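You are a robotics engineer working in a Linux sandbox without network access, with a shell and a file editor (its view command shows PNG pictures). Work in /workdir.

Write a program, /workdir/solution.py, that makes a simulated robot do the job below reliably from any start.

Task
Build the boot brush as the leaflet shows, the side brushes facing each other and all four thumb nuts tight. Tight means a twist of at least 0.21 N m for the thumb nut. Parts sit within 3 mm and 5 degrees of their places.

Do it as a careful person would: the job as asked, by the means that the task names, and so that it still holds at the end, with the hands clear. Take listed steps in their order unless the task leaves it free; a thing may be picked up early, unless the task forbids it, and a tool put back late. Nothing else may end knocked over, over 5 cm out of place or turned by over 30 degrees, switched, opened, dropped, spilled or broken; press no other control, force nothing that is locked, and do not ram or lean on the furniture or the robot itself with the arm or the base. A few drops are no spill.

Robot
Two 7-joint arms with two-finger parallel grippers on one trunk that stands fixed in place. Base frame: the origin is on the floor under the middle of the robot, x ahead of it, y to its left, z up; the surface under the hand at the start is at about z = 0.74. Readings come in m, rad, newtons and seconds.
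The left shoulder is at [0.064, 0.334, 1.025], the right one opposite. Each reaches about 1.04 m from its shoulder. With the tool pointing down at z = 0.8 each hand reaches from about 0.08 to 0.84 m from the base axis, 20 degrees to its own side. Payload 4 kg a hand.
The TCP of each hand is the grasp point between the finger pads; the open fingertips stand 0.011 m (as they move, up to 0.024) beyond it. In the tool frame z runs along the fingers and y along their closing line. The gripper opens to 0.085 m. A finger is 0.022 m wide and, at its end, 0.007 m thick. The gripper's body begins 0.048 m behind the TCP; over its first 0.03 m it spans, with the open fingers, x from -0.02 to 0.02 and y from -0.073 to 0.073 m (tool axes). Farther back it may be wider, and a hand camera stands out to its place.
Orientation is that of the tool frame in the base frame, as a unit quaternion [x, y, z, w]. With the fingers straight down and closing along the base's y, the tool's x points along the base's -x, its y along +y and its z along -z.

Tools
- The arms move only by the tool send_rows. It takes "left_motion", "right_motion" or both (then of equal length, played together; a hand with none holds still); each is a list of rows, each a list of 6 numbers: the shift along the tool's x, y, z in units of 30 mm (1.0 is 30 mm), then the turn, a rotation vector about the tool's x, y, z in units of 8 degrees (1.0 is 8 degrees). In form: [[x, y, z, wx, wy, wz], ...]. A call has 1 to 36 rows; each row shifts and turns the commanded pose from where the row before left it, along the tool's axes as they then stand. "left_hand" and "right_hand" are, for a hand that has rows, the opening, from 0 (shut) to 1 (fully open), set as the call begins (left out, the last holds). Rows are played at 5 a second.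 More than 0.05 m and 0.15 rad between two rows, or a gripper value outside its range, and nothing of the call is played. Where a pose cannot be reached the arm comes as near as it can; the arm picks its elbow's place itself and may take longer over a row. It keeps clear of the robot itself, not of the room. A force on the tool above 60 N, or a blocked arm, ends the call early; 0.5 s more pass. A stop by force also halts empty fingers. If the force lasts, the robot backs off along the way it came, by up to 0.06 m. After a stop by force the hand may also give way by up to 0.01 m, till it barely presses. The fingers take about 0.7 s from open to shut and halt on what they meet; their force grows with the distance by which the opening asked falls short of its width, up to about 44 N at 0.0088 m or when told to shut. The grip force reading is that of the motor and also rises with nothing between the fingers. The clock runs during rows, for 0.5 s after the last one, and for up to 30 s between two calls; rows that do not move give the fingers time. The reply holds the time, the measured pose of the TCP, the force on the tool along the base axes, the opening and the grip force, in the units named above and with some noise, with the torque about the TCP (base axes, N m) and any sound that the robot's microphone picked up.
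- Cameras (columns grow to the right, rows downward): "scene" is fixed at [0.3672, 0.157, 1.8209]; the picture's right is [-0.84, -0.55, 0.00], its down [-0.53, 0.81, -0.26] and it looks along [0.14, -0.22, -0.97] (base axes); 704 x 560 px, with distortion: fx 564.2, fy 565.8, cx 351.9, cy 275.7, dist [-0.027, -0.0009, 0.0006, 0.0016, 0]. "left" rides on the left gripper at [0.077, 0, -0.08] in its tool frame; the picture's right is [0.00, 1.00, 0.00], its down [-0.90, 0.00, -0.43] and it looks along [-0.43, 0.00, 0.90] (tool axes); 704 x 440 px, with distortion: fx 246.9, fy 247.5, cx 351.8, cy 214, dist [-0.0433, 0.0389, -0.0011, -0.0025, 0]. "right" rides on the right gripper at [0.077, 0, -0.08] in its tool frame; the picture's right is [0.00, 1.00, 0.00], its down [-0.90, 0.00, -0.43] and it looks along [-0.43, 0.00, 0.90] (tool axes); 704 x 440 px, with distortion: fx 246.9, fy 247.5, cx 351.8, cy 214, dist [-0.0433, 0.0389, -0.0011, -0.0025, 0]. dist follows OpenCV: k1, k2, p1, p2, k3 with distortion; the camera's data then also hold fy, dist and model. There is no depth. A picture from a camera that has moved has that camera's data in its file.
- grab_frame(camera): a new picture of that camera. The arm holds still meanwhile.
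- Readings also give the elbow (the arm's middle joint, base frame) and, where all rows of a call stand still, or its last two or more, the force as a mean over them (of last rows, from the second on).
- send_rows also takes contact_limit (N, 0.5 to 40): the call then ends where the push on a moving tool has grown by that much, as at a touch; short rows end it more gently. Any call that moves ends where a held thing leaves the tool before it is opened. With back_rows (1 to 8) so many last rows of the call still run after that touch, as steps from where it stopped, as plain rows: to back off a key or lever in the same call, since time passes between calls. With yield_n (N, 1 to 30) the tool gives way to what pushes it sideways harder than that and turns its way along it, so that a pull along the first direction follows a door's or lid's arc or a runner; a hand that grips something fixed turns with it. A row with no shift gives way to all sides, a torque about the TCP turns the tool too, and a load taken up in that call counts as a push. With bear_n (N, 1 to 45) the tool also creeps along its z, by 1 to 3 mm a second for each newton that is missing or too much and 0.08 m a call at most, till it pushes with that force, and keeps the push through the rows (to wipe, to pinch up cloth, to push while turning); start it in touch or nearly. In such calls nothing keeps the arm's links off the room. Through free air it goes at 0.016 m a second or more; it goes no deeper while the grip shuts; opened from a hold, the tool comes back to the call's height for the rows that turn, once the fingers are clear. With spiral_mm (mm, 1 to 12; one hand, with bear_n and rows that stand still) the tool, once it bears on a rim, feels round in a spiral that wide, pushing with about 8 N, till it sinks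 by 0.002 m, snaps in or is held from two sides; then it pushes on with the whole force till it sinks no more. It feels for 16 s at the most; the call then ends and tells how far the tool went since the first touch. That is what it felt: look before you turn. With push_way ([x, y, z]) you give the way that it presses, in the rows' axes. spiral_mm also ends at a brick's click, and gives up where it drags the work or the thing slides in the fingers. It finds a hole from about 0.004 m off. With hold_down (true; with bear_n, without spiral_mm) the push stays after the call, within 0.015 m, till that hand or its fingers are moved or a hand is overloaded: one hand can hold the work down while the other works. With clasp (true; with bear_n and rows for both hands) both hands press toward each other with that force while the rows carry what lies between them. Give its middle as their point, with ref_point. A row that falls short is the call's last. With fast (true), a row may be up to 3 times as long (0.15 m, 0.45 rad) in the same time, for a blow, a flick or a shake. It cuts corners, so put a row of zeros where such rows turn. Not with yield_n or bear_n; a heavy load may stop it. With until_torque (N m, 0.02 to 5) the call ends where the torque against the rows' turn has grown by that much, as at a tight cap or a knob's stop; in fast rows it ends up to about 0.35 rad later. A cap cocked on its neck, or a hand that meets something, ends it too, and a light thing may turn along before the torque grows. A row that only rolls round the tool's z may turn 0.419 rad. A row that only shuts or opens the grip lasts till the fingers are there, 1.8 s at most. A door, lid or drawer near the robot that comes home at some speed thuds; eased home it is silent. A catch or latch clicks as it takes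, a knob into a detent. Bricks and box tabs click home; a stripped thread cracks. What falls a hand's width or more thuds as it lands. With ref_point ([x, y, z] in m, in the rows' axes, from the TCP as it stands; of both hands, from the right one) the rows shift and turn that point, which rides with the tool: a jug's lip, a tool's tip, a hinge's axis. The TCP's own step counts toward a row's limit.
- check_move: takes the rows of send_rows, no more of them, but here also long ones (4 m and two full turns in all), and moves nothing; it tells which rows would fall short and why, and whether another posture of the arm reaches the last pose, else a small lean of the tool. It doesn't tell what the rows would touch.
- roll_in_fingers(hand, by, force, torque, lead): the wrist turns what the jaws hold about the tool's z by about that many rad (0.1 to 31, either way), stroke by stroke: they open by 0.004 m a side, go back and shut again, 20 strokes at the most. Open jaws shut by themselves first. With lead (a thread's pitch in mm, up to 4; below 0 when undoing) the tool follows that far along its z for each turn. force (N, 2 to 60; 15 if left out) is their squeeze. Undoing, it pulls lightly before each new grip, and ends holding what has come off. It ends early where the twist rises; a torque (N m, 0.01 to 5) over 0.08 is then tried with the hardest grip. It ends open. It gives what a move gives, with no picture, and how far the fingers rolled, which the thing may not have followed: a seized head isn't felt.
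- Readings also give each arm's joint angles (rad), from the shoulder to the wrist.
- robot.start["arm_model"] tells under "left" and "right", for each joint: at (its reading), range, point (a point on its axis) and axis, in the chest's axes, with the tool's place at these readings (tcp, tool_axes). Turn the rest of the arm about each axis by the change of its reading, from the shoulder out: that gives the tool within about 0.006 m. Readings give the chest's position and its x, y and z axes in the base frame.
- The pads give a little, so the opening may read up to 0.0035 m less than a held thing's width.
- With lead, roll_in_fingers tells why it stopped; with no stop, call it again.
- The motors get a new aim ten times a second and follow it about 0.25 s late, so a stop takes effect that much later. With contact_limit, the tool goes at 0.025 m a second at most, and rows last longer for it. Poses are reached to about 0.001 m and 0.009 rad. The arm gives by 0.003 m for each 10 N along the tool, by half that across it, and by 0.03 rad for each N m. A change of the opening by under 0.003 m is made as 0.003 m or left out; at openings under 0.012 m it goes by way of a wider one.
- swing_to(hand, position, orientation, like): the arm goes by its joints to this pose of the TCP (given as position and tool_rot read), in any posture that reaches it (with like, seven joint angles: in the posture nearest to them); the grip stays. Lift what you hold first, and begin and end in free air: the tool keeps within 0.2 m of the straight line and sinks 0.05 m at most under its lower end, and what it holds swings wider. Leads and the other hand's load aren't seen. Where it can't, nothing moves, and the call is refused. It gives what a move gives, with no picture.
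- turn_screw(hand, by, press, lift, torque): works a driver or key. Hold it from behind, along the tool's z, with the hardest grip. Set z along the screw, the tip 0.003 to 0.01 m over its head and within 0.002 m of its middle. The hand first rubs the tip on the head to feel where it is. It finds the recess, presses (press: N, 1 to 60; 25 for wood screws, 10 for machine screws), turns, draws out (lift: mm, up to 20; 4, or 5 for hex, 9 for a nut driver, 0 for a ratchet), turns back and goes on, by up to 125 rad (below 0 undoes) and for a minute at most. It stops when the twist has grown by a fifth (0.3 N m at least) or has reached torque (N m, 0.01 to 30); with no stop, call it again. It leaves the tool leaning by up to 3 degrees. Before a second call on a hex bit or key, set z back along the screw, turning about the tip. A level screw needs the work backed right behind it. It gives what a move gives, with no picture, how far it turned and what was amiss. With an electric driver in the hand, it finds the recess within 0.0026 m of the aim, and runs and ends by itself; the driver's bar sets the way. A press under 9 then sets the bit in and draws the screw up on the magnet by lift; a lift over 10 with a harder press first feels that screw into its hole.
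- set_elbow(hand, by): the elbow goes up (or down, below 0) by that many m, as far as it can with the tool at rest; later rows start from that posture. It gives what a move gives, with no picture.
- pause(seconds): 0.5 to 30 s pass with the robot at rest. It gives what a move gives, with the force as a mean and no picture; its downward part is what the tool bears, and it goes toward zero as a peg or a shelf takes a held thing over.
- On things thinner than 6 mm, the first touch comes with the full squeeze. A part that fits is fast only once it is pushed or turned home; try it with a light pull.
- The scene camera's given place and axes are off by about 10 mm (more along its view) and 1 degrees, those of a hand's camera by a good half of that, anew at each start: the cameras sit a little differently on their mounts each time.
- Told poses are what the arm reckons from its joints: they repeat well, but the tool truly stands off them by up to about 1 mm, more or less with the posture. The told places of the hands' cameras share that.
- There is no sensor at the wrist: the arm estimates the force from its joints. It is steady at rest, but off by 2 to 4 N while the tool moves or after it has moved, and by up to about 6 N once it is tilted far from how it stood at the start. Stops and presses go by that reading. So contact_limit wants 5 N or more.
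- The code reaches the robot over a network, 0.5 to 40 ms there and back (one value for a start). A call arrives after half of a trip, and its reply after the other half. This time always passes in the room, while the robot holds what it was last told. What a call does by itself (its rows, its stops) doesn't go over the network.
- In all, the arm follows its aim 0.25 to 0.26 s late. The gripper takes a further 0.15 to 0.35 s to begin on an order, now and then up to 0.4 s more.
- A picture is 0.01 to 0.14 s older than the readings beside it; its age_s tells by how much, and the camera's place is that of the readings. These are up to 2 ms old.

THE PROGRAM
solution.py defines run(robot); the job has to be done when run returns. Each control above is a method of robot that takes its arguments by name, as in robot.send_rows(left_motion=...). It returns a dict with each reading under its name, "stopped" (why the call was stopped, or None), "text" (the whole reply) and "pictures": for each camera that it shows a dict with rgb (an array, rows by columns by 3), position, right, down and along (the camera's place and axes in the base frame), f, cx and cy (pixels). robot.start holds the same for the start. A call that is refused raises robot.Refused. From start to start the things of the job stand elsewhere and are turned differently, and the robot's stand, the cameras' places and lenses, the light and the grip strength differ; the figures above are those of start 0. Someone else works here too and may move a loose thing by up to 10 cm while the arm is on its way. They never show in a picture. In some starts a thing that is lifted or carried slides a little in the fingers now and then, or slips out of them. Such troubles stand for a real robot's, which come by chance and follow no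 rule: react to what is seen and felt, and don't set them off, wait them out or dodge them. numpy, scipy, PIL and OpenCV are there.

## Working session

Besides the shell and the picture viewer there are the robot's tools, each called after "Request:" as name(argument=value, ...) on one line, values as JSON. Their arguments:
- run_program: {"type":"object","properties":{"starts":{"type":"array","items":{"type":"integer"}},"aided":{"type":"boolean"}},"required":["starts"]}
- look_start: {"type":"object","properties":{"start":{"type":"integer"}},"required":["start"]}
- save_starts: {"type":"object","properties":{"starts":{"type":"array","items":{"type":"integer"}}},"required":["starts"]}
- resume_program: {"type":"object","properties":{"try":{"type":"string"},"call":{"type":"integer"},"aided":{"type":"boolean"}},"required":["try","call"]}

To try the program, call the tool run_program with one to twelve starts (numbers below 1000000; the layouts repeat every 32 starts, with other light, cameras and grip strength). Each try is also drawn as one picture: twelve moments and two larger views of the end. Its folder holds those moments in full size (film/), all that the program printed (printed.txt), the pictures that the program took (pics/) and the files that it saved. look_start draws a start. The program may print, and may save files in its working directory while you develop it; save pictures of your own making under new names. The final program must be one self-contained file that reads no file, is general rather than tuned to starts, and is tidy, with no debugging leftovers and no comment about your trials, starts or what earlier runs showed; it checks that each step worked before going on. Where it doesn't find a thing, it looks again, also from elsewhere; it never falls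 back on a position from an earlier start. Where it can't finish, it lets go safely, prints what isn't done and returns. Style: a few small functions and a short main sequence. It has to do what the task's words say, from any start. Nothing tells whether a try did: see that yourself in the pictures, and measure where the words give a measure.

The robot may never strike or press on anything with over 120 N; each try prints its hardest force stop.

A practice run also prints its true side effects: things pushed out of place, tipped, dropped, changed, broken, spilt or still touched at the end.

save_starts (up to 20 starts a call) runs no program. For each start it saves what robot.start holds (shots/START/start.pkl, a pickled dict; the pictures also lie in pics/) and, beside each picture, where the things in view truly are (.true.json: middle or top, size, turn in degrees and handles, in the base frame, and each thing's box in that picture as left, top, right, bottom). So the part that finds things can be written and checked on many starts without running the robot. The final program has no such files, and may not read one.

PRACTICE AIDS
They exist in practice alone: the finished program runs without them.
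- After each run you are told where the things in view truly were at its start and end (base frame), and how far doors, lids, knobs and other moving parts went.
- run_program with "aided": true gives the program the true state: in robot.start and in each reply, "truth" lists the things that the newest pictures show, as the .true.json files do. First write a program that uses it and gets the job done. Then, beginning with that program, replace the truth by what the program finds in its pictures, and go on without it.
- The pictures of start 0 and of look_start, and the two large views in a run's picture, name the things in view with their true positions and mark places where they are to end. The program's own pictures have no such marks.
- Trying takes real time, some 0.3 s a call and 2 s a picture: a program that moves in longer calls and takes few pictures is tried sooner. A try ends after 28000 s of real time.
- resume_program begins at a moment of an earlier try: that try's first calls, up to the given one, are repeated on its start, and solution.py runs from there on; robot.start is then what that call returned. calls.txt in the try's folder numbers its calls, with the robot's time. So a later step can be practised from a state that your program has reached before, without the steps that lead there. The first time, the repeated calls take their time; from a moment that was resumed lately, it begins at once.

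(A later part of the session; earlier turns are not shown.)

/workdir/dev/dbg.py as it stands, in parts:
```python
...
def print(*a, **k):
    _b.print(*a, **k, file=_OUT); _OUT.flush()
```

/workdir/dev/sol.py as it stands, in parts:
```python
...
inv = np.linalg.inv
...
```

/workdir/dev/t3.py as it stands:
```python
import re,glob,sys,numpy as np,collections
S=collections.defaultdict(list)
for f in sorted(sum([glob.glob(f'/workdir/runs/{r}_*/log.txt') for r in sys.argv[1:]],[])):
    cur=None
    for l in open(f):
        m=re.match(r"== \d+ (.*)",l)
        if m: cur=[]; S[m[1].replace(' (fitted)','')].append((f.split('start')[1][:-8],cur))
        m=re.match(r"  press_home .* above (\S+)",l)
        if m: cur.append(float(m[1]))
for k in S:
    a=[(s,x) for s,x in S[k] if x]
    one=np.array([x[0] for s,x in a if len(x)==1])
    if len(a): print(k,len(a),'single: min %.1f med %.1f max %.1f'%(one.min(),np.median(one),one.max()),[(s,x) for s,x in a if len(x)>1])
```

```bash
cd /workdir; for f in runs/0*/log.txt; do if grep -q "w8\.[0-9] F" $f; then echo $f; grep -E "w(7|8)\.[0-9] F" -A0 $f | head -8 | cut -c1-200; fi; done | head -120; cat dev/trace.py
```

```text
runs/021_start200/log.txt
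    #39 t107 l 21  p[578.  -25.8 778.5] w8.0 F[-2.  -0.2 -0.2] STOP row 13 (left hand): the held thing left the tool
    #40 t108 l 2  p[578.2 -25.9 778.5] w8.0 F[-8.9  3.2  2.2]    
--
    #48 t127 l 2  p[562.  -14.8 778.3] w8.0 F[-21.3   5.   11.2]    
runs/022_start222/log.txt
    #40 t110 r 5 {'right_hand': 0.0} p[564.3  72.4 782.4] w8.0 F[-1.5 -1.1 -0.3]    
    #41 t112 r 5  p[561.7  71.  782.2] w8.0 F[17.8  4.9  0.1]    
--
    #48 t127 r 5 {'right_hand': 0.0} p[562.3  72.3 782. ] w8.0 F[-1.1  0.3  2.2]    
    #49 t129 r 5  p[559.7  71.6 782. ] w8.0 F[18.3  5.6  1.6]    
runs/023_start225/log.txt
    #41 t114 r 5 {'right_hand': 0.0} p[547.5  18.4 781.9] w8.0 F[2.  1.8 0.7]     
    #42 t115 r 5  p[543.4  17.7 781.6] w8.0 F[18.8  2.8  0.2]     
runs/023_start232/log.txt
    #41 t114 r 5 {'right_hand': 0.0} p[591.8  30.4 782.4] w8.0 F[-0.7  0.7  1. ]     
    #42 t119 r 21  p[533.4  42.5 783. ] w8.0 F[20.  -8.5  0.8]     
--
    #49 t136 r 5 {'right_hand': 0.0} p[534.4  44.6 782.2] w8.0 F[0.  0.4 1.9]     
    #50 t138 r 7  p[527.5  40.9 782.4] w8.0 F[21.1  1.5 -0.1]     
--
    #57 t154 r 5 {'right_hand': 0.0} p[528.2  42.5 782.5] w8.0 F[1.5 1.1 1.9]     
    #58 t155 r 5  p[524.7  40.1 782.6] w8.0 F[18.8  4.7 -0.5]     
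runs/023_start248/log.txt
    #41 t125 r 5 {'right_hand': 0.0} p[ 666.8 -226.7  782.4] w8.1 F[-1.9 -0.6 -0.3]     
    #42 t129 r 18  p[ 612.3 -245.4  782.3] w8.1 F[17.6  8.8 -1.6]     
runs/024_start257/log.txt
    #41 t115 r 5 {'right_hand': 0.0} p[546.9  19.  782.2] w8.1 F[ 0.7 -1.3 -0.3]     
    #42 t116 r 5  p[544.7  18.7 782.8] w8.1 F[21.7  0.5 -0.5]     
--
    #52 t150 r 5 {'right_hand': 0.0} p[545.2  19.7 782.7] w8.1 F[ 0.3 -1.5  0.8]     
    #53 t152 r 5  p[544.8  19.6 782.8] w8.1 F[22.6  2.4  1.6]     
--
    #63 t186 r 5 {'right_hand': 0.0} p[545.3  19.4 782.3] w8.1 F[ 1.2 -2.4  1.5]     
    #64 t188 r 5  p[542.7  18.9 783.1] w8.1 F[19.7  2.   0.6]     
runs/024_start258/log.txt
    #40 t109 l 5 {'left_hand': 0.0} p[598.8 134.2 782.3] w8.1 F[-1.1  0.4 -0.4]     
    #41 t113 l 16  p[573.6 168.8 781.4] w8.1 F[  8.9 -18.7  -1.2]     
runs/024_start269/log.txt
    #41 t114 r 5 {'right_hand': 0.0} p[552.6  42.4 782.4] w8.1 F[ 1.8 -0.3  1.3]     
    #42 t116 r 9  p[536.2  37.5 781.3] w8.1 F[22.6  1.8  1.5]     
--
    #52 t150 r 5 {'right_hand': 0.0} p[537.1  38.6 782.2] w8.1 F[1.2 1.2 2.4]     
    #53 t152 r 5  p[534.   36.8 782. ] w8.1 F[20.3  4.7  1.8]     
--
    #63 t186 r 5 {'right_hand': 0.0} p[534.6  36.7 781.6] w8.1 F[2.7 0.1 0.7]     
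    #64 t187 r 5  p[531.9  35.7 781.6] w8.1 F[20.5  3.3  0.2]     
runs/024_start280/log.txt
    #42 t120 r 5 {'right_hand': 0.0} p[ 667.3 -227.8  782.6] w8.0 F[ 0.  -0.9  0.1]     
    #43 t124 r 19  p[ 617.2 -253.6  784.2] w8.0 F[14.7 12.1  0.3]     
--
    #51 t148 r 5 {'right_hand': 0.0} p[ 617.8 -254.   782. ] w8.0 F[-0.2 -1.   1.8]     
    #52 t149 r 5  p[ 612.2 -254.2  782.4] w8.0 F[17.5 -0.4  1.7]     
--
    #60 t170 r 5 {'right_hand': 0.0} p[ 612.9 -252.7  781.4] w8.0 F[-1.3 -1.2  1.1]     
    #61 t171 r 5  p[ 606.7 -253.1  782.1] w8.0 F[17.2 -0.1  2.4]     
runs/028_start289/log.txt
    #41 t116 r 5 {'right_hand': 0.0} p[547.5  19.  782.4] w8.0 F[ 1.2  0.1 -0.6]     
    #42 t117 r 6  p[541.1  17.5 782.4] w8.0 F[18.4  3.1 -0.1]     
runs/028_start296/log.txt
    #41 t116 r 5 {'right_hand': 0.0} p[592.   30.5 782.5] w8.1 F[2.  0.8 0.6]     
    #42 t120 r 21  p[532.1  43.7 783.6] w8.1 F[19.4 -6.4 -1.4]     
--
    #52 t156 r 5 {'right_hand': 0.0} p[533.2  45.5 782.5] w8.1 F[-0.6 -0.5 -0.3]     
    #53 t158 r 7  p[527.5  42.  782.8] w8.1 F[19.4  1.4 -1.7]     
--
    #63 t192 r 5 {'right_hand': 0.0} p[527.8  42.4 782.4] w8.1 F[ 1.7  0.3 -1.3]     
    #64 t194 r 5  p[524.4  40.5 782.8] w8.1 F[18.8  3.1  0.6]     
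runs/028_start298/log.txt
    #42 t118 r 5 {'right_hand': 0.0} p[594.6 106.6 781.9] w8.1 F[1.2 0.  0.4]     
    #43 t120 r 11  p[579.3 108.6 783.8] w8.1 F[21.4 -8.3  0.5]     
--
    #53 t156 r 5 {'right_hand': 0.0} p[580.  109.6 782.4] w8.1 F[0.  0.3 1.1]     
    #54 t157 r 7  p[579.4 110.2 782.3] w8.1 F[ 14.8 -17.7   2.7]     
--
    #64 t192 r 5 {'right_hand': 0.0} p[580.3 109.8 781.8] w8.1 F[0.5 1.5 0.8]     
    #65 t195 r 8  p[579.6 110.5 781.5] w8.1 F[ 16.  -16.1   0.8]     
runs/028_start305/log.txt
    #41 t117 r 5 {'right_hand': 0.0} p[575.2  45.4 781.7] w8.0 F[-0.6  0.7  3.3]     
    #42 t119 r 9  p[566.1  48.7 780.4] w8.0 F[ 16.2 -11.9   2.4]     
--
    #51 t148 l 5 {'left_hand': 0.0} p[554.2 -11.5 781.8] w8.0 F[-0.2 -1.   0. ]     
    #52 t150 l 7  p[546.3  -9.6 781.8] w8.0 F[18.7 -2.9 -0.6]     
# ---- development tracing
import functools as _ft
class _Proxy:
    def __init__(s, robot): s._r=robot; s.start=robot.start; s.Refused=robot.Refused; s.n=0
    def __getattr__(s, name):
        f=getattr(s._r, name)
        def call(**k):
            r=f(**k); s.n+=1
            if name!='check_move' and 'time' in r: _NOTE['time']=r['time']
            if r.get('truth') is not None and name=='grab_frame': _NOTE['truth']=r['truth']
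            if name in ('grab_frame','check_move','pause'): return r
            side='left' if ('left_motion' in k or k.get('hand')=='left') else 'right'
            opts={a:(round(b,3) if isinstance(b,float) else b) for a,b in k.items() if not a.endswith('_motion') and a not in ('push_way','position','orientation','like','hand')}
            print(f"    #{s.n} t{r['time']:.0f} {side[0]} {name if name!='send_rows' else len(k[side+'_motion'])} {opts or ''} p{np.round(np.array(r[side+'_position'])*1000,1)} w{r[side+'_width']*1000:.1f} F{np.round(r[side+'_force'],1)}", ('STOP '+r['stopped'][:60]) if r['stopped'] else '', r.get('sound') or '', r.get('fingers rolled',''), r[side+'_joint angles'] if name=='swing_to' else '', [x for x in r['text'].split('\n') if 'ound' in x and 'round' not in x] or '')
            return r
        return call
_TN={'sole brush':'sole brush','mud bar':'mud bar','spacer':'post spacer','side brush':'side brush','thumb nut':'thumb nut','base':'boot brush base','bar block':'bar block'}
def _true(thing):
    c=[t for t in (_NOTE.get('truth') or []) if t['name']==_TN[thing.kind.name]]
    if not c: return 'no truth'
    m=apply(thing.pose,(BAR if thing.kind is RACK else thing.kind).middle)
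    t=min(c,key=lambda t:norm(np.array(t['centre'])-m))
    return f"true-est {mm(np.array(t['centre'])-m)} yaw {t.get('yaw')} tilt {t.get('tilt')}"
def _wrap(name, before=None, after=None, owner=None):
    space=globals()
    f=getattr(owner,name) if owner else space[name]
    @_ft.wraps(f)
    def g(*a,**k):
        t0=_time.process_time()
        b=before(*a,**k) if before else None
        try: r=f(*a,**k)
        except Setback as e:
            print(f"  {name} SETBACK {e}"); raise
        if after: print(f"  {name} [v{len(_LOG)-1} cpu{_time.process_time()-t0:.1f}]", after(r,b,*a,**k))
        return r
    setattr(owner,name,g) if owner else space.__setitem__(name,g)
def _plan(p): return f"{p.hand.side} {p.part.kind.name} at {show(p.part.pose)} lean {np.degrees(leaning(p.grip)):.0f}/{np.degrees(leaning(p.pick)):.0f} off {mm(p.grip[:3,3])} w{p.width*1000:.0f}+{p.gap*1000:.0f} goal {show(p.goal) if p.goal is not None else None} cost {p.cost:.2f}"
_fit_edges=fit_edges
def fit_edges(*a,**k):
    r=_fit_edges(*a,**k); _NOTE['edges']=round(float(r[1]),2); _FIT[0]=r[0]; return r
_FIT=[None]
def _things(b): return ''.join(f"\n      {t.kind.name} {show(t.pose)}" for t in [b.base]+b.loose)
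def _state(bench): return dict(base=bench.base.pose.copy(),fitted={n:(t.kind.name,t.pose) for n,t in bench.fitted.items()},loose=[('rack' if t.kind is RACK else t.kind.name,t.pose) for t in bench.loose],strays=[(t.kind.name,t.pose) for t in bench.strays])
_wrap('survey',after=lambda r,b,s:_things(s)+f" missing {[k.name for k in s.missing()]} foreign {s.foreign.sum()}",owner=Bench)
_wrap('calibrate',after=lambda r,b,s,h:f"{h.side} {delta(CAMERA,h.mount)} base {show(s.base.pose)}",owner=Bench)
_wrap('place_base',before=lambda s,v:s.base and s.base.pose,after=lambda r,b,s,v:f"{r} edges {_NOTE.get('near')} {delta(b,s.base.pose) if b is not None else ''}",owner=Bench)
_wrap('observe',before=lambda s,v:[(t,t.pose) for t in s.loose],after=lambda r,b,s,v:f"{len(s.loose)}"+''.join(f" GONE {t.kind.name} {show(p)}" for t,p in b if t not in s.loose)+''.join(f" NEW {t.kind.name} {show(t.pose)}" for t in s.loose if t not in [x for x,_ in b])+''.join(f" MOVED {t.kind.name} {delta(p,t.pose)}" for t,p in b if norm(t.pose[:3,3]-p[:3,3])>.005),owner=Bench)
def _td(s,stray,place):
    print("  track_down",stray.kind.name,show(stray.pose),'at',mm(place)); _NOTE['track']=dict(_state(s),kind=stray.kind.name,pose=stray.pose,place=place,first=len(_LOG))
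    return len(s.fitted)
_wrap('track_down',before=_td,after=lambda r,b,s,stray,place:f"{r} fitted {b}->{len(s.fitted)}",owner=Bench)
_wrap('locate',after=lambda r,b,traces,kind,*a:None if r is None else f"{kind.name} {show(r)} foot {Thing(kind,r).foot*1000:.1f} upright {Thing(kind,r).upright} "+_true(Thing(kind,r)))
_wrap('choose_plan',after=lambda r,b,*a:_plan(r))
_wrap('approach',after=lambda r,b,*a:_plan(r)+' '+_true(r.part))
_B=[None]
_binit=Bench.__init__
def _bi(s,robot): _binit(s,robot); _B[0]=s
Bench.__init__=_bi
_look=Hand.look
def _lk(h):
    v=_look(h); b=_B[0]
    if b and b.base: _LOG[v.index]['state']=_state(b)
    if h.load: _LOG[v.index]['load']=(h.load.kind.name,h.load.pose.copy())
    return v
Hand.look=_lk
def _sh(view,part,spread,others):
    _LOG[view.index]['shows']=dict(_state(_B[0]),kind='rack' if part.kind is RACK else part.kind.name,pose=part.pose)
_wrap('seen_at',before=_sh,after=lambda r,b,view,part,spread,others:f"{r is not None} {part.kind.name} edges {_NOTE['edges']} {delta(part.pose,_FIT[0])} "+_true(Thing(part.kind,_FIT[0])))
_fn=fit_nearby
def fit_nearby(*a):
    r=_fn(*a); _NOTE['near']=round(float(r[1]),2); return r
_wrap('check_load',before=lambda v,*a:v.hand.load.pose,after=lambda r,b,v,*a:f"{v.hand.load.kind.name} slid(tool axes) {delta(np.eye(4),v.hand.load.pose@inv(b))} edges {_NOTE.get('edges')} "+_true(v.load[0]))
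_wrap('refit_base',before=lambda bench,*a:bench.base.pose,after=lambda r,b,bench,view,n:f"seat moved {delta(b@SEATS[n][1],r@SEATS[n][1])} edges {_NOTE['near']} {_NOTE['edges']}")
_wrap('press_home',after=lambda r,b,hand,t:f"{r} above {(hand.pose[2,3]-t[2,3])*1000:.1f} aside {mm((inv(t)@hand.pose)[:2,3])}")
_wrap('nut_height',after=lambda r,b,bench,hand,n:f"to go {r[1]*1000:.1f} edges {_NOTE['edges']} "+_true(Thing(NUT,pose(r[0]))))
_wrap('plan_meeting',after=lambda r,b,g,t:None if r is None else f"{show(r[0])} giver {show(r[0]@inv(g.load.pose))} taker {show(r[0]@r[1])}")
_wrap('resting_pose',after=lambda r,b,bench,hand:f"{show(r)} can_stand {can_stand(hand)}")
_wrap('draw_base_near',after=lambda r,b,bench:show(bench.base.pose))
_wrap('fit_part',before=lambda b,n:print(f"== {n} {SEATS[n][0].name}{' (fitted)' if n in b.fitted else ''}"))
_wrap('recover',before=lambda b,*a:print("== recover"))
_run=run
def run(robot):
    t0=_time.time()
    try: _run(_Proxy(robot))
    except Exception: print(_tb.format_exc()); _b.print("EXC")
    finally:
        print('END sim',_NOTE.get('time'),'real',_time.time()-t0); dump()
```

```bash
cd /workdir; cp solution.py /tmp/solution_dev028.py; cat > solution.py <<'EOF'
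import numpy as np
from scipy.spatial.transform import Rotation as R
def show(tag, r):
    print(tag, round(r['time'],1), np.round(np.array(r['right_position'])*1000,1), np.round(np.degrees((R.from_quat(r['right_tool_rot'])*R0.inv()).as_rotvec()),2), r['right_force'], r['right_torque'], r['right_width'], r['stopped'])
def run(robot):
    global R0
    r=robot.start; R0=R.from_quat(r['right_tool_rot']); show('start',r)
    y=R0.as_matrix()[:,1]; s=-np.sign(y[0]); print(y)
    r=robot.send_rows(right_motion=[[0,s*4/30,0,0,0,0]]*3); show('a',r); print(r['text'])
    r=robot.send_rows(right_motion=[[0,s*4/30,0,0,0,0]]*3); show('b',r); print(r['text'])
    r=robot.send_rows(right_motion=[[0,s*4/30,0,0,0,0]]*3); show('c',r); print(r['text'])
    r=robot.send_rows(right_motion=[[0]*6]*5); show('still',r); print(r['text'])
    r=robot.send_rows(right_motion=[[0,s*4/30,0,0,0,0]]*3); show('d',r); print(r['text'])
    r=robot.send_rows(right_motion=[[0,0,-2/30,0,0,0]]*1); show('up',r)
    r=robot.send_rows(right_motion=[[0,s*1/30,0,0,0,0]]*3); show('e',r)
    r=robot.send_rows(right_motion=[[0,0,-2/30,0,0,0]]*1); show('up',r)
    r=robot.send_rows(right_motion=[[0,s*1/30,0,0,0,0]]*3); show('f',r)
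EOF
```

```text
(no output)
```

Request:
resume_program(try="028_start298", call=42)

```text
start 298: the program ran to its end; ended at 127 s after 9 calls; force stops 0; side effects: bb base is still touched; picture: runs/029_start298/film.png
truly, at the start (base frame, m): boot brush base middle [0.63, 0.089, 0.79], turned -1.0 degrees; sole brush middle [0.434, 0.43, 0.759], turned -160.0 degrees; sole brush middle [0.577, 0.385, 0.759], turned -164.0 degrees; sole brush middle [0.837, 0.352, 0.759], turned -68.0 degrees; mud bar middle [0.68, 0.368, 0.771], turned -86.0 degrees; side brush middle [0.564, 0.273, 0.76], turned 94.0 degrees; side brush middle [0.663, -0.142, 0.76], turned 84.0 degrees; post spacer middle [0.423, -0.064, 0.757], turned 121.0 degrees; post spacer middle [0.675, -0.3, 0.757], turned 164.0 degrees; post spacer middle [0.508, -0.29, 0.757], turned 84.0 degrees; post spacer middle [0.385, -0.005, 0.757], turned -119.0 degrees; thumb nut middle [0.539, -0.401, 0.748], turned -105.0 degrees; thumb nut middle [0.48, -0.177, 0.748], turned -17.0 degrees; thumb nut middle [0.578, -0.321, 0.748], turned -71.0 degrees; thumb nut middle [0.521, -0.123, 0.748], turned 91.0 degrees; bar block middle [0.68, 0.368, 0.753], turned 4.0 degrees
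truly, at the end (base frame, m): boot brush base middle [0.599, 0.099, 0.79], turned 0.0 degrees; sole brush middle [0.434, 0.43, 0.759], turned -160.0 degrees; sole brush middle [0.577, 0.385, 0.759], turned -164.0 degrees; sole brush middle [0.837, 0.352, 0.759], turned -68.0 degrees; mud bar middle [0.68, 0.368, 0.771], turned -86.0 degrees; side brush middle [0.564, 0.273, 0.76], turned 94.0 degrees; side brush middle [0.663, -0.142, 0.76], turned 84.0 degrees; post spacer middle [0.423, -0.064, 0.757], turned 121.0 degrees; post spacer middle [0.675, -0.3, 0.757], turned 164.0 degrees; post spacer middle [0.508, -0.29, 0.757], turned 84.0 degrees; post spacer middle [0.385, -0.005, 0.757], turned -119.0 degrees; thumb nut middle [0.539, -0.401, 0.748], turned -105.0 degrees; thumb nut middle [0.48, -0.177, 0.748], turned -17.0 degrees; thumb nut middle [0.578, -0.321, 0.748], turned -71.0 degrees; thumb nut middle [0.521, -0.123, 0.748], turned 91.0 degrees; bar block middle [0.68, 0.368, 0.753], turned 4.0 degrees
782, 0.838, 1.333, 0.127]
right_elbow: [0.418, -0.1549, 1.161]
right joints allow a turn about the tool's z of: [3.491, -2.967]
chest position: [0.0004, -0.0, 1.0248]
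chest axes: [[1.0, 0.0, -0.0005], [0.0, 1.0, 0.0002], [0.0005, -0.0002, 1.0]]
still 122.4 [579.4 108.3 783.5] [-0.81 -1.66 -1.08] [22.6, -8.6, 1.9] [0.01, -0.25, 0.02] 0.0081 None
time: 122.4
left_position: [0.4794, 0.5295, 1.05]
left_tool_rot: [0.997, 0.072, 0.001, 0.0]
left_force: [0.9, 0.5, -0.3]
left_mean force: [0.76, 0.53, -0.22]
left_torque: [-0.17, 0.18, 0.13]
left_width: 0.0853
left_grasp_force: 0.0
left_joint angles: [-0.333, 0.375, 0.173, 1.381, -0.065, 1.391, 0.363]
left_elbow: [0.2051, 0.386, 1.4159]
right_position: [0.5794, 0.1083, 0.7835]
right_tool_rot: [0.833, 0.553, 0.009, 0.012]
right_force: [22.6, -8.6, 1.9]
right_mean force: [22.43, -8.5, 1.98]
right_torque: [0.01, -0.25, 0.02]
right_width: 0.0081
right_grasp_force: 21.7
right_joint angles: [0.473, 1.253, -0.831, 0.782, 0.836, 1.333, 0.129]
right_elbow: [0.418, -0.1549, 1.161]
right joints allow a turn about the tool's z of: [3.491, -2.967]
chest position: [0.0004, -0.0, 1.0248]
chest axes: [[1.0, 0.0, -0.0005], [0.0, 1.0, 0.0002], [0.0005, -0.0002, 1.0]]
d 123.5 [568.3 112.2 783.9] [-0.81 -1.66 -1.08] [21.2, -11.0, 0.8] [0.06, -0.22, -0.08] 0.0081 None
time: 123.5
left_position: [0.4793, 0.5295, 1.05]
left_tool_rot: [0.997, 0.072, 0.001, 0.0]
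left_force: [0.8, 0.5, -0.2]
left_torque: [-0.16, 0.17, 0.13]
left_width: 0.0853
left_grasp_force: 0.1
left_joint angles: [-0.333, 0.375, 0.173, 1.381, -0.065, 1.391, 0.363]
left_elbow: [0.2051, 0.386, 1.4159]
right_position: [0.5683, 0.1122, 0.7839]
right_tool_rot: [0.833, 0.553, 0.009, 0.012]
right_force: [21.2, -11.0, 0.8]
right_torque: [0.06, -0.22, -0.08]
right_width: 0.0081
right_grasp_force: 21.8
right_joint angles: [0.478, 1.241, -0.829, 0.817, 0.833, 1.319, 0.099]
right_elbow: [0.4149, -0.154, 1.166]
right joints allow a turn about the tool's z of: [3.665, -2.967]
chest position: [0.0003, -0.0, 1.0248]
chest axes: [[1.0, 0.0, -0.0005], [0.0, 1.0, 0.0002], [0.0005, -0.0002, 1.0]]
up 124.2 [568.2 112.3 783.9] [-0.81 -1.66 -1.08] [22.1, -10.5, -0.9] [0.11, -0.15, -0.07] 0.0081 None
e 125.4 [564.8 113.9 784.6] [-0.78 -1.5  -1.08] [21.3, -9.3, -0.7] [-0.07, 0.01, 0.04] 0.0081 None
up 126.1 [564.8 113.9 784.6] [-0.78 -1.5  -1.08] [23.2, -8.2, -4.6] [-0.06, -0.02, 0.06] 0.0081 None
f 127.2 [562.2 114.8 785. ] [-0.88 -1.56 -1.08] [21.7, -9.6, -2.4] [0.05, -0.22, -0.06] 0.0081 None
```

```bash
cd /workdir; grep -E "^(start|a|b|c|still|d|up|e|f) " runs/029_start298/printed.txt; cp /tmp/solution_dev028.py solution.py; grep -E "^ +#(8[0-9]|9[0-9]|1[0-9][0-9]) .*w8\.[0-9]" runs/028_start298/log.txt | cut -c1-150
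```

```text
start 117.6 [594.4 106.7 782. ] [0. 0. 0.] [1.2, 0.0, 0.4] [0.02, 0.27, 0.09] 0.0081 None
a 118.7 [594.  106.8 782. ] [-0.18 -0.95 -0.42] [15.6, -1.0, 0.2] [0.21, 0.0, 0.02] 0.0081 None
b 119.8 [588.4 106.6 782.9] [-0.47 -1.56 -0.83] [20.1, -5.4, 0.6] [0.18, -0.42, 0.16] 0.0081 None
c 120.9 [579.6 108.3 783.4] [-0.84 -1.82 -1.08] [22.7, -8.5, 1.9] [0.04, -0.2, 0.04] 0.0081 None
still 122.4 [579.4 108.3 783.5] [-0.81 -1.66 -1.08] [22.6, -8.6, 1.9] [0.01, -0.25, 0.02] 0.0081 None
d 123.5 [568.3 112.2 783.9] [-0.81 -1.66 -1.08] [21.2, -11.0, 0.8] [0.06, -0.22, -0.08] 0.0081 None
up 124.2 [568.2 112.3 783.9] [-0.81 -1.66 -1.08] [22.1, -10.5, -0.9] [0.11, -0.15, -0.07] 0.0081 None
e 125.4 [564.8 113.9 784.6] [-0.78 -1.5  -1.08] [21.3, -9.3, -0.7] [-0.07, 0.01, 0.04] 0.0081 None
up 126.1 [564.8 113.9 784.6] [-0.78 -1.5  -1.08] [23.2, -8.2, -4.6] [-0.06, -0.02, 0.06] 0.0081 None
f 127.2 [562.2 114.8 785. ] [-0.88 -1.56 -1.08] [21.7, -9.6, -2.4] [0.05, -0.22, -0.06] 0.0081 None
    #86 t267 r 5 {'right_hand': 0.0} p[580.1 109.8 782. ] w8.1 F[0.1 0.5 0.1]     
    #87 t269 r 7  p[579.6 110.3 782.1] w8.1 F[ 14.7 -15.7  -0.5]     
    #97 t305 r 5 {'right_hand': 0.0} p[580.3 110.  782.9] w8.1 F[0.6 2.2 1.2]     
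    #98 t307 r 7  p[579.8 110.7 782.9] w8.1 F[ 18.  -13.3   0.8]     
    #108 t343 r 5 {'right_hand': 0.0} p[579.9 109.4 781.8] w8.1 F[-0.5  0.7  1.1]     
    #109 t345 r 7  p[579.4 110.4 781.8] w8.1 F[ 14.8 -17.3   0.1]     
    #120 t382 r 5 {'right_hand': 0.0} p[579.7 109.4 782.6] w8.1 F[ 0.9 -0.3 -1. ]     
    #121 t384 r 7  p[579.5 110.1 782.7] w8.1 F[ 15.4 -17.1   0.4]     
    #131 t420 r 5 {'right_hand': 0.0} p[580.8 110.5 781.9] w8.1 F[-0.9  1.3  1. ]     
    #132 t422 r 7  p[580.4 111.  781.8] w8.1 F[ 15.6 -13.7   0.5]     
    #142 t458 r 5 {'right_hand': 0.0} p[580.9 110.5 782.1] w8.1 F[-0.6  0.9  1.5]     
    #143 t460 r 7  p[580.2 111.1 781.9] w8.1 F[ 16.5 -15.1   0.5]     
    #153 t496 r 5 {'right_hand': 0.0} p[580.2 110.  781.8] w8.1 F[ 1.5 -0.1  2. ]     
    #154 t498 r 7  p[579.7 110.5 781.7] w8.1 F[ 18.1 -14.6   1.9]     
    #164 t534 r 5 {'right_hand': 0.0} p[580.4 110.  782.1] w8.1 F[ 0.1 -0.9  1.3]     
    #165 t536 r 7  p[579.7 110.7 782. ] w8.1 F[ 14.8 -16.9   0.1]     
    #175 t572 r 5 {'right_hand': 0.0} p[580.4 110.2 781.8] w8.1 F[1.  0.4 1.2]     
    #176 t574 r 7  p[579.9 110.8 781.8] w8.1 F[ 17.3 -14.5   2.1]     
    #186 t610 r 5 {'right_hand': 0.0} p[580.  110.  782.3] w8.1 F[-1.2  2.   1.2]     
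    #187 t612 r 7  p[579.4 110.2 782.2] w8.1 F[ 12.4 -16.1   1.7]     
```

```bash
cd /workdir; python3 dev/t3.py 028 | tail -30; for s in 296 302; do echo "--- $s"; grep -E "^(==|Setback)|choose_plan|resting_pose|plan_meeting" runs/028_start$s/log.txt | cut -c1-190; done
```

```text
sole brush 33 single: min -3.9 med -0.1 max 1.4 [('296', [17.9, 0.0]), ('303', [18.4, -1.1]), ('304', [18.6, 0.8])]
mud bar 12 single: min -0.4 med 0.1 max 35.1 []
spacer 44 single: min -1.4 med 0.1 max 1.1 []
side brush 22 single: min -1.3 med -0.4 max 0.3 [('302', [60.0, -0.6])]
thumb nut 44 single: min -1.4 med 0.4 max 1.3 [('289', [12.8, -1.2]), ('297', [12.9, -1.3]), ('299', [13.0, 0.2]), ('302', [13.2, 12.6, -0.2]), ('305', [13.3, -0.6])]
--- 296
== 0 sole brush
  choose_plan [v21 cpu0.2] left sole brush at [570.08 260.95 740.  ] h109.99 s0.00 lean 0/0 off [-0.    0.   26.78] w36+8 goal [591.2   14.65 753.7 ] h98.16 s0.00 cost 0.11
== 0 sole brush (fitted)
== 1 sole brush
  choose_plan [v27 cpu0.1] left sole brush at [621.46 451.44 740.  ] h59.13 s0.00 lean 0/0 off [-0.    0.   26.78] w36+8 goal [652.57  23.98 753.7 ] h98.15 s0.00 cost 0.25
== 1 sole brush (fitted)
== 2 sole brush
  choose_plan [v32 cpu0.1] left sole brush at [766.13 335.25 740.  ] h31.25 s0.00 lean 0/0 off [-0.    0.   26.78] w36+8 goal [529.83   6.14 753.7 ] h98.20 s0.00 cost 0.37
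== 2 sole brush (fitted)
== 3 mud bar
  choose_plan [v37 cpu0.1] left mud bar at [873.18 226.3  740.  ] h109.44 s0.00 lean 45/45 off [-12.89  -0.    59.62] w4+8 goal [704.25  31.36 745.7 ] h-82.06 s0.00 cost 1.99
== 3 mud bar (fitted)
== 4 spacer
  choose_plan [v42 cpu0.3] left spacer at [ 627.94 -296.74  740.  ] h0.00 s0.00 lean 35/35 off [10.31  0.   48.77] w22+8 goal [643.01 123.21 753.7 ] h113.23 s0.00 cost 0.77
== 4 spacer (fitted)
== 5 spacer
  choose_plan [v47 cpu0.2] right spacer at [ 604.87 -452.06  740.  ] h0.00 s0.00 lean 0/0 off [ 0.   -0.   46.97] w22+8 goal [671.95 -74.97 753.7 ] h53.18 s0.00 cost 0.17
== 5 spacer (fitted)
== 6 spacer
  choose_plan [v52 cpu0.2] right spacer at [ 736.75 -288.93  740.  ] h0.00 s0.00 lean 0/0 off [-0.    0.   46.97] w22+8 goal [525.21 106.16 753.7 ] h-126.87 s0.00 cost 0.17
== 6 spacer (fitted)
== 7 spacer
  choose_plan [v57 cpu0.1] right spacer at [ 754.45 -338.26  740.  ] h0.00 s0.00 lean 0/0 off [-0.    0.   46.97] w22+8 goal [553.53 -91.63 753.7 ] h-126.86 s0.00 cost 0.22
== 7 spacer (fitted)
== 8 side brush
  choose_plan [v62 cpu0.1] left side brush at [721.44 221.25 740.  ] h-179.86 s0.00 lean 0/0 off [-0.   14.5  38.64] w55+8 goal [584.91 114.76 788.7 ] h-171.88 s0.00 cost 0.02
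== 8 side brush (fitted)
== 9 side brush
  choose_plan [v67 cpu0.0] right side brush at [ 722.37 -227.4   741.41] h-12.33 s6.00 lean 0/6 off [ 0.   14.5  38.64] w55+8 goal [612.84 -83.59 788.7 ] h8.30 s0.00 cost 0.05
== 9 side brush (fitted)
== 10 thumb nut
  choose_plan [v72 cpu0.9] right thumb nut at [ 683.54 -366.07  740.  ] h0.00 s0.00 lean 0/0 off [ 0.  -0.  28.4] w30+8 goal None cost 0.00
  resting_pose [v74 cpu0.2] [ 540. -180.  740.] h30.00 s0.00 can_stand True
== 10 thumb nut
  choose_plan [v75 cpu0.3] left thumb nut at [ 540.09 -180.54  740.  ] h30.05 s0.00 lean 0/0 off [-0.   0.  28.4] w30+8 goal [643.79 123.44 836.2 ] h158.12 s0.00 cost 0.12
== 10 thumb nut (fitted)
== 11 thumb nut
  choose_plan [v82 cpu0.2] right thumb nut at [ 598.9  -198.28  740.  ] h0.00 s0.00 lean 0/0 off [-0.   0.  28.4] w30+8 goal [671.39 -74.46 836.2 ] h-156.94 s0.00 cost 0.01
== 11 thumb nut (fitted)
== 11 thumb nut (fitted)
== 12 thumb nut
  choose_plan [v91 cpu0.2] right thumb nut at [889.19 -18.96 740.  ] h0.00 s0.00 lean 35/35 off [-9.98 -0.   30.3 ] w30+8 goal None cost 0.71
  resting_pose [v93 cpu0.2] [ 580. -180.  740.] h60.00 s0.00 can_stand True
== 12 thumb nut
  choose_plan [v94 cpu0.2] right thumb nut at [ 580.9  -180.78  740.  ] h60.00 s0.00 lean 0/0 off [-0.   0.  28.4] w30+8 goal [525.55 106.62 836.2 ] h-127.01 s0.00 cost 0.02
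== 12 thumb nut (fitted)
== 13 thumb nut
  choose_plan [v101 cpu0.1] right thumb nut at [1007.79 -305.52  740.  ] h0.00 s0.00 lean 45/45 off [-12.3   -0.    29.03] w30+8 goal None cost 1.09
  resting_pose [v103 cpu0.1] [ 560. -180.  740.] h90.00 s0.00 can_stand True
== 13 thumb nut
  choose_plan [v104 cpu0.1] right thumb nut at [ 560.11 -179.36  740.  ] h89.89 s0.00 lean 0/0 off [ 0.  -0.  28.4] w30+8 goal [553.25 -91.36 836.2 ] h68.00 s0.00 cost 0.04
== 13 thumb nut (fitted)
--- 302
== 0 sole brush
  choose_plan [v15 cpu0.3] left sole brush at [589.62 262.88 740.  ] h95.50 s0.00 lean 0/0 off [-15.    -0.    26.78] w36+8 goal [586.71 -49.62 753.7 ] h-82.89 s0.00 cost 0.48
== 0 sole brush (fitted)
== 1 sole brush
  choose_plan [v20 cpu0.2] left sole brush at [465.28 283.46 740.  ] h92.96 s0.00 lean 0/0 off [-0.    0.   26.78] w36+8 goal [525.01 -57.12 753.7 ] h97.21 s0.00 cost 0.83
== 1 sole brush (fitted)
== 2 sole brush
  choose_plan [v25 cpu0.1] left sole brush at [526.43 279.25 740.  ] h84.25 s0.00 lean 0/0 off [-0.    0.   26.78] w36+8 goal [648.36 -42.09 753.7 ] h97.05 s0.00 cost 0.26
== 2 sole brush (fitted)
== 3 mud bar
  choose_plan [v30 cpu0.2] left mud bar at [663.44 319.75 740.  ] h91.35 s0.00 lean 0/0 off [-0.    0.   59.23] w4+8 goal [473.31 -63.83 745.7 ] h97.12 s0.00 cost 0.03
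== 3 mud bar (fitted)
== 4 spacer
  choose_plan [v35 cpu0.4] right spacer at [ 396.96 -440.19  740.  ] h0.00 s0.00 lean 0/0 off [-0.    0.   46.97] w22+8 goal [ 532.61 -156.74  753.7 ] h-127.96 s0.00 cost 0.17
== 4 spacer (fitted)
== 5 spacer
  choose_plan [v40 cpu0.3] right spacer at [ 387.48 -178.76  740.  ] h0.00 s0.00 lean 0/0 off [-0.    0.   46.97] w22+8 goal [507.27  41.76 753.7 ] h-127.93 s0.00 cost 0.15
== 5 spacer (fitted)
== 6 spacer
  choose_plan [v45 cpu0.2] right spacer at [ 412.81 -377.4   740.  ] h0.00 s0.00 lean 0/0 off [ 0.   -0.   46.97] w22+8 goal [ 651.32 -141.88  753.7 ] h37.11 s0.00 cost 0.16
== 6 spacer (fitted)
== 7 spacer
  choose_plan [v50 cpu0.1] right spacer at [ 765.05 -231.39  740.  ] h0.00 s0.00 lean 25/25 off [-7.6  -0.   49.28] w22+8 goal [626.49  56.55 753.7 ] h52.02 s0.00 cost 0.49
== 7 spacer (fitted)
== 8 side brush
  choose_plan [v55 cpu0.1] left side brush at [558.04 121.87 741.41] h-3.97 s6.00 lean 0/6 off [ 0.   14.5  38.64] w55+8 goal [ 591.63 -147.76  788.7 ] h7.03 s0.00 cost 0.21
== 8 side brush (fitted)
== 9 side brush
  choose_plan [v61 cpu0.1] right side brush at [ 528.96 -250.44  741.41] h166.67 s6.00 lean 0/6 off [-0.   14.5  38.64] w55+8 goal [567.43  48.41 788.7 ] h-172.84 s0.00 cost 0.02
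== 9 side brush (fitted)
== 10 thumb nut
  choose_plan [v67 cpu0.4] right thumb nut at [ 595.61 -384.83  740.  ] h0.00 s0.00 lean 0/0 off [ 0.  -0.  28.4] w30+8 goal [ 532.47 -156.01  836.2 ] h22.18 s0.00 cost 0.00
== 10 thumb nut (fitted)
== 11 thumb nut
  choose_plan [v74 cpu0.2] right thumb nut at [ 673.52 -424.49  740.  ] h0.00 s0.00 lean 0/0 off [ 0.  -0.  28.4] w30+8 goal [507.53  41.69 836.2 ] h22.08 s0.00 cost 0.02
== 11 thumb nut (fitted)
== 12 thumb nut
  choose_plan [v81 cpu0.2] right thumb nut at [ 708.68 -255.52  740.  ] h0.00 s0.00 lean 0/0 off [-0.   0.  28.4] w30+8 goal [ 650.81 -141.98  836.2 ] h-173.05 s0.00 cost 0.02
Setback: the thumb nut slipped out of the fingers.
== recover
== 12 thumb nut
  choose_plan [v88 cpu1.2] right thumb nut at [ 680.04 -166.32  743.45] h97.60 s24.33 lean 0/24 off [-0.   0.  29.8] w30+8 goal None cost 1.99
  resting_pose [v90 cpu0.3] [400.   0. 740.] h180.00 s0.00 can_stand True
== 12 thumb nut
  choose_plan [v91 cpu0.2] right thumb nut at [400.96  -0.01 740.  ] h179.91 s0.00 lean 0/0 off [ 0.  -0.  28.4] w30+8 goal [ 651.97 -136.18  836.2 ] h23.47 s0.00 cost 0.02
== 12 thumb nut (fitted)
== 13 thumb nut
  choose_plan [v100 cpu0.1] right thumb nut at [756.12 -58.29 740.  ] h0.00 s0.00 lean 15/15 off [-4.5  -0.   30.42] w30+8 goal None cost 0.20
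  resting_pose [v102 cpu0.2] [420. 120. 740.] h30.00 s0.00 can_stand True
== 13 thumb nut
  choose_plan [v103 cpu0.1] left thumb nut at [420.66 119.91 740.  ] h30.09 s0.00 lean 0/0 off [ 0.  -0.  28.4] w30+8 goal [623.52  61.61 836.2 ] h-21.75 s0.00 cost 0.02
== 13 thumb nut (fitted)
```

```bash
cd /workdir; echo 296; grep -E "roll_in|nut_height" runs/028_start296/log.txt | cut -c1-230; echo 302; awk '/^== 8 side brush$/,/^== 9 side brush$/' runs/028_start302/log.txt | cut -c1-220
```

```text
296
  nut_height [v81 cpu0.7] to go 8.4 edges 0.5 true-est [ 0.31  0.96 -1.01] yaw 8.0 tilt 0
    #308 t711 l roll_in_fingers {'by': 31, 'force': 15, 'torque': 0.35, 'lead': 1.25} p[643.4 123.4 864.7] w44.4 F[ 0.4 -0.3  1. ]   15.533  
    #309 t784 l roll_in_fingers {'by': 31, 'force': 15, 'torque': 0.35, 'lead': 1.25} p[643.8 123.5 862.4] w44.4 F[ 0.2 -1.4  0.5]   15.533  
    #310 t851 l roll_in_fingers {'by': 31, 'force': 15, 'torque': 0.35, 'lead': 1.25} p[643.4 123.3 863.2] w44.4 F[-0.1  0.3  0.2]   10.612  
    #311 t923 l roll_in_fingers {'by': 31, 'force': 15, 'torque': 0.35, 'lead': 1.25} p[643.1 123.9 864.6] w44.7 F[-1.1  0.3  1.3] STOP the twist at the wrist rose to the torque asked for  5.428  
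  nut_height [v82 cpu0.6] to go -0.0 edges 0.89 true-est [0.67 0.52 0.17] yaw -7.0 tilt 0
  nut_height [v88 cpu0.7] to go 8.4 edges 0.54 true-est [-0.15  0.48 -0.25] yaw 48.0 tilt 0
    #337 t1026 r roll_in_fingers {'by': 31, 'force': 15, 'torque': 0.35, 'lead': 1.25} p[672.3 -74.9 862.3] w44.4 F[0.8 0.1 0.9]   15.533  
    #338 t1085 r roll_in_fingers {'by': 31, 'force': 15, 'torque': 0.35, 'lead': 1.25} p[672.2 -74.9 860.5] w44.4 F[-0.4  0.6 -0.1]   12.741  
    #339 t1148 r roll_in_fingers {'by': 31, 'force': 15, 'torque': 0.35, 'lead': 1.25} p[671.5 -74.9 858.4] w44.1 F[-0.3  0.5 -1.7]   12.741  
    #340 t1216 r roll_in_fingers {'by': 31, 'force': 15, 'torque': 0.35, 'lead': 1.25} p[668.  -74.8 856.3] w45.3 F[ 0.3 -0.9 -0.4]   6.318  
    #341 t1248 r roll_in_fingers {'by': 31, 'force': 60, 'torque': 0.3, 'lead': 1.25} p[668.  -74.9 856.5] w30.0 F[ 0.3 -0.9  0.2] STOP the arm has no room for the strokes  0.035  
  nut_height [v89 cpu0.7] to go -0.1 edges 0.74 true-est [-0.37  0.58  0.04] yaw 31.0 tilt 0
  nut_height [v90 cpu0.7] to go -0.2 edges 0.83 true-est [-0.4   1.52  0.67] yaw 31.0 tilt 0
    #350 t1342 r roll_in_fingers {'by': 31, 'force': 15, 'torque': 0.35, 'lead': 1.25} p[670.9 -76.2 853.4] w45.3 F[ 1.3 -0.3 -0.4]   9.826  
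    #351 t1410 r roll_in_fingers {'by': 31, 'force': 15, 'torque': 0.35, 'lead': 1.25} p[671.5 -75.2 852.7] w44.1 F[ 1.3 -0.8 -1. ]   5.288  
    #352 t1467 r roll_in_fingers {'by': 31, 'force': 15, 'torque': 0.35, 'lead': 1.25} p[672.3 -74.4 852.8] w44.4 F[ 2.1  1.4 -0.4] STOP the twist at the wrist rose to the torque asked for  6.912  
  nut_height [v91 cpu0.7] to go 0.7 edges 0.8 true-est [-0.11  1.   -0.22] yaw 13.0 tilt 0
  nut_height [v100 cpu0.9] to go 8.0 edges 0.42 true-est [-0.16  0.33  0.05] yaw 40.0 tilt 0
    #392 t1599 r roll_in_fingers {'by': 31, 'force': 15, 'torque': 0.35, 'lead': 1.25} p[525.5 106.6 862.7] w44.4 F[ 1.9  1.4 -1.1]   15.708  
    #393 t1672 r roll_in_fingers {'by': 31, 'force': 15, 'torque': 0.35, 'lead': 1.25} p[525.1 106.4 861.3] w44.4 F[ 0.3  0.4 -1.3]   15.708  
    #394 t1732 r roll_in_fingers {'by': 31, 'force': 15, 'torque': 0.35, 'lead': 1.25} p[525.6 106.2 860.6] w44.7 F[ 0.3  0.6 -0.2]   7.47  
    #395 t1816 r roll_in_fingers {'by': 31, 'force': 15, 'torque': 0.35, 'lead': 1.25} p[525.4 106.5 860.7] w44.1 F[ 1.   0.4 -1.2] STOP the twist at the wrist rose to the torque asked for  8.587  
  nut_height [v101 cpu0.7] to go 0.1 edges 0.8 true-est [-0.13  0.69 -0.46] yaw 27.0 tilt 0
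  nut_height [v110 cpu0.8] to go 7.9 edges 0.45 true-est [-0.15  0.62  0.54] yaw 25.0 tilt 0
    #435 t1946 r roll_in_fingers {'by': 31, 'force': 15, 'torque': 0.35, 'lead': 1.25} p[553.5 -91.6 863.2] w44.4 F[0.5 1.5 0.5]   16.232  
    #436 t2018 r roll_in_fingers {'by': 31, 'force': 15, 'torque': 0.35, 'lead': 1.25} p[553.1 -91.3 861.8] w44.4 F[0.7 1.2 0.3]   15.708  
    #437 t2082 r roll_in_fingers {'by': 31, 'force': 15, 'torque': 0.35, 'lead': 1.25} p[552.8 -91.5 861.7] w44.4 F[ 0.6 -0.2  0. ]   8.604  
    #438 t2145 r roll_in_fingers {'by': 31, 'force': 15, 'torque': 0.35, 'lead': 1.25} p[552.  -91.9 862.4] w44.1 F[-0.3  0.3 -1.6]   12.741  
    #439 t2214 r roll_in_fingers {'by': 31, 'force': 60, 'torque': 0.3, 'lead': 1.25} p[553.5 -91.7 862.6] w44.7 F[-0.9  0.7 -2.4]   12.566  
    #440 t2256 r roll_in_fingers {'by': 31, 'force': 60, 'torque': 0.25, 'lead': 1.25} p[553.2 -91.3 863.4] w44.4 F[ 0.4  0.3 -2.1] STOP the twist at the wrist rose to the torque asked for  3.351  
  nut_height [v111 cpu0.7] to go 0.4 edges 0.85 true-est [ 0.01  0.83 -0.66] yaw 8.0 tilt 0
302
== 8 side brush
  choose_plan [v55 cpu0.1] left side brush at [558.04 121.87 741.41] h-3.97 s6.00 lean 0/6 off [ 0.   14.5  38.64] w55+8 goal [ 591.63 -147.76  788.7 ] h7.03 s0.00 cost 0.21
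    #193 t385 r 21  p[ 478.1 -529.4 1049.6] w29.6 F[ 1.7 -0.6 -0.1]     
    #194 t390 l 15 {'left_hand': 1.0} p[559.1 145.2 881.5] w84.6 F[-0.6  0.3 -0.8]     
  observe [v56 cpu0.2] 7
  seen_at [v56 cpu0.0] True side brush edges 1.0 [0. 0. 0.] [-0. -0.  0.] true-est [-0.32  0.09  0.22] yaw 86.0 tilt 6
    #196 t392 l 5 {'left_hand': 0.835} p[559.  145.1 881.5] w71.0 F[-0.6  0.3 -0.8]     
    #197 t393 l 3 {'left_hand': 0.835} p[560.9 145.3 828.6] w71.0 F[-1.7  0.2 -0.8]     
  observe [v57 cpu0.2] 7 MOVED side brush [33.36 66.13  6.95] [ 0.    0.01 -0.09]
  seen_at [v57 cpu0.0] True side brush edges 0.98 [1.27 0.02 0.  ] [-0.   -0.01  0.05] true-est [-0.5   0.15  0.22] yaw 86.0 tilt 6
    #199 t395 l 5 {'left_hand': 0.835} p[560.4 144.7 827.9] w71.0 F[-2.   0.4 -0.5]     
    #200 t397 l 8 {'left_hand': 0.835} p[599.6 209.  828.4] w71.0 F[ 0.  -0.1 -1.5]     
  observe [v58 cpu0.2] 7
  seen_at [v58 cpu0.0] True side brush edges 0.93 [ 0. -0. -0.] [ 0. -0.  0.] true-est [-0.72  0.3   0.22] yaw 86.0 tilt 6
  approach [v58 cpu1.3] left side brush at [597.59 185.23 741.41] h-3.94 s6.00 lean 0/6 off [ 0.   14.5  38.64] w55+8 goal [ 591.63 -147.76  788.7 ] h7.03 s0.00 cost 0.21 true-est [-0.72  0.3   0.22] yaw 86.0 tilt 6
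    #202 t398 l 2  p[598.9 208.6 828.6] w71.0 F[ 0.  -0.1 -1. ]     
    #203 t401 l 3 {'contact_limit': 10} p[598.8 203.4 777.5] w71.0 F[ 0.1 -1.4 -0.9]     
    #204 t403 l 5 {'left_hand': 0.0} p[598.9 203.5 777.8] w55.0 F[-0.5 -1.4 -0.7]     
    #205 t409 l 27  p[ 588.3 -132.1  906.7] w55.0 F[ 0.  -0.7 -1. ]     
  check_load [v59 cpu0.5] side brush slid(tool axes) [-0.02  0.34  0.91] [ 0.03 -0.08  0.08] edges 0.96 true-est [-0.18  0.42  1.32] yaw 97.0 tilt 0
  refit_base [v59 cpu0.4] seat moved [ 0.49 -1.84 -0.32] [-0.05  0.09  0.16] edges 0.87 0.89
    #207 t411 l 2  p[ 590.5 -134.7  907.6] w55.0 F[-1.5 -0.6 -1.5]     
  check_load [v60 cpu0.5] side brush slid(tool axes) [-0.01  0.02  0.03] [ 0.04 -0.03 -0.02] edges 1.0 true-est [-0.42  1.08  0.46] yaw 97.0 tilt 0
  refit_base [v60 cpu0.4] seat moved [-0.26 -0.18 -0.24] [-0.05  0.02 -0.04] edges 0.86 0.9
    #209 t413 l 2  p[ 590.9 -134.5  887.8] w55.0 F[-1.8 -0.3 -3.2]     
    #210 t414 l 2  p[ 590.2 -135.5  887.5] w55.0 F[-1.6 -1.3 -2.4]     
    #211 t420 l 25 {'contact_limit': 16} p[ 591.  -135.4  827.3] w55.0 F[-2.5  3.7 11.6]     
  press_home [v60 cpu0.0] True above -0.2 aside [0.56 0.27]
    #212 t422 l 5 {'left_hand': 0.741} p[ 591.  -135.4  827.3] w63.6 F[0.1 0.2 0.1]     
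    #213 t424 l 3  p[ 590.5 -135.2  872.1] w63.6 F[-1.1 -0.3 -0.5]     
  seen_at [v61 cpu0.0] True side brush edges 0.99 [ 0.85 -0.15  0.71] [-1.71 -0.01  0.1 ] true-est [-1.14  0.04  0.28] yaw 97.0 tilt 1
== 8 side brush (fitted)
== 9 side brush
```

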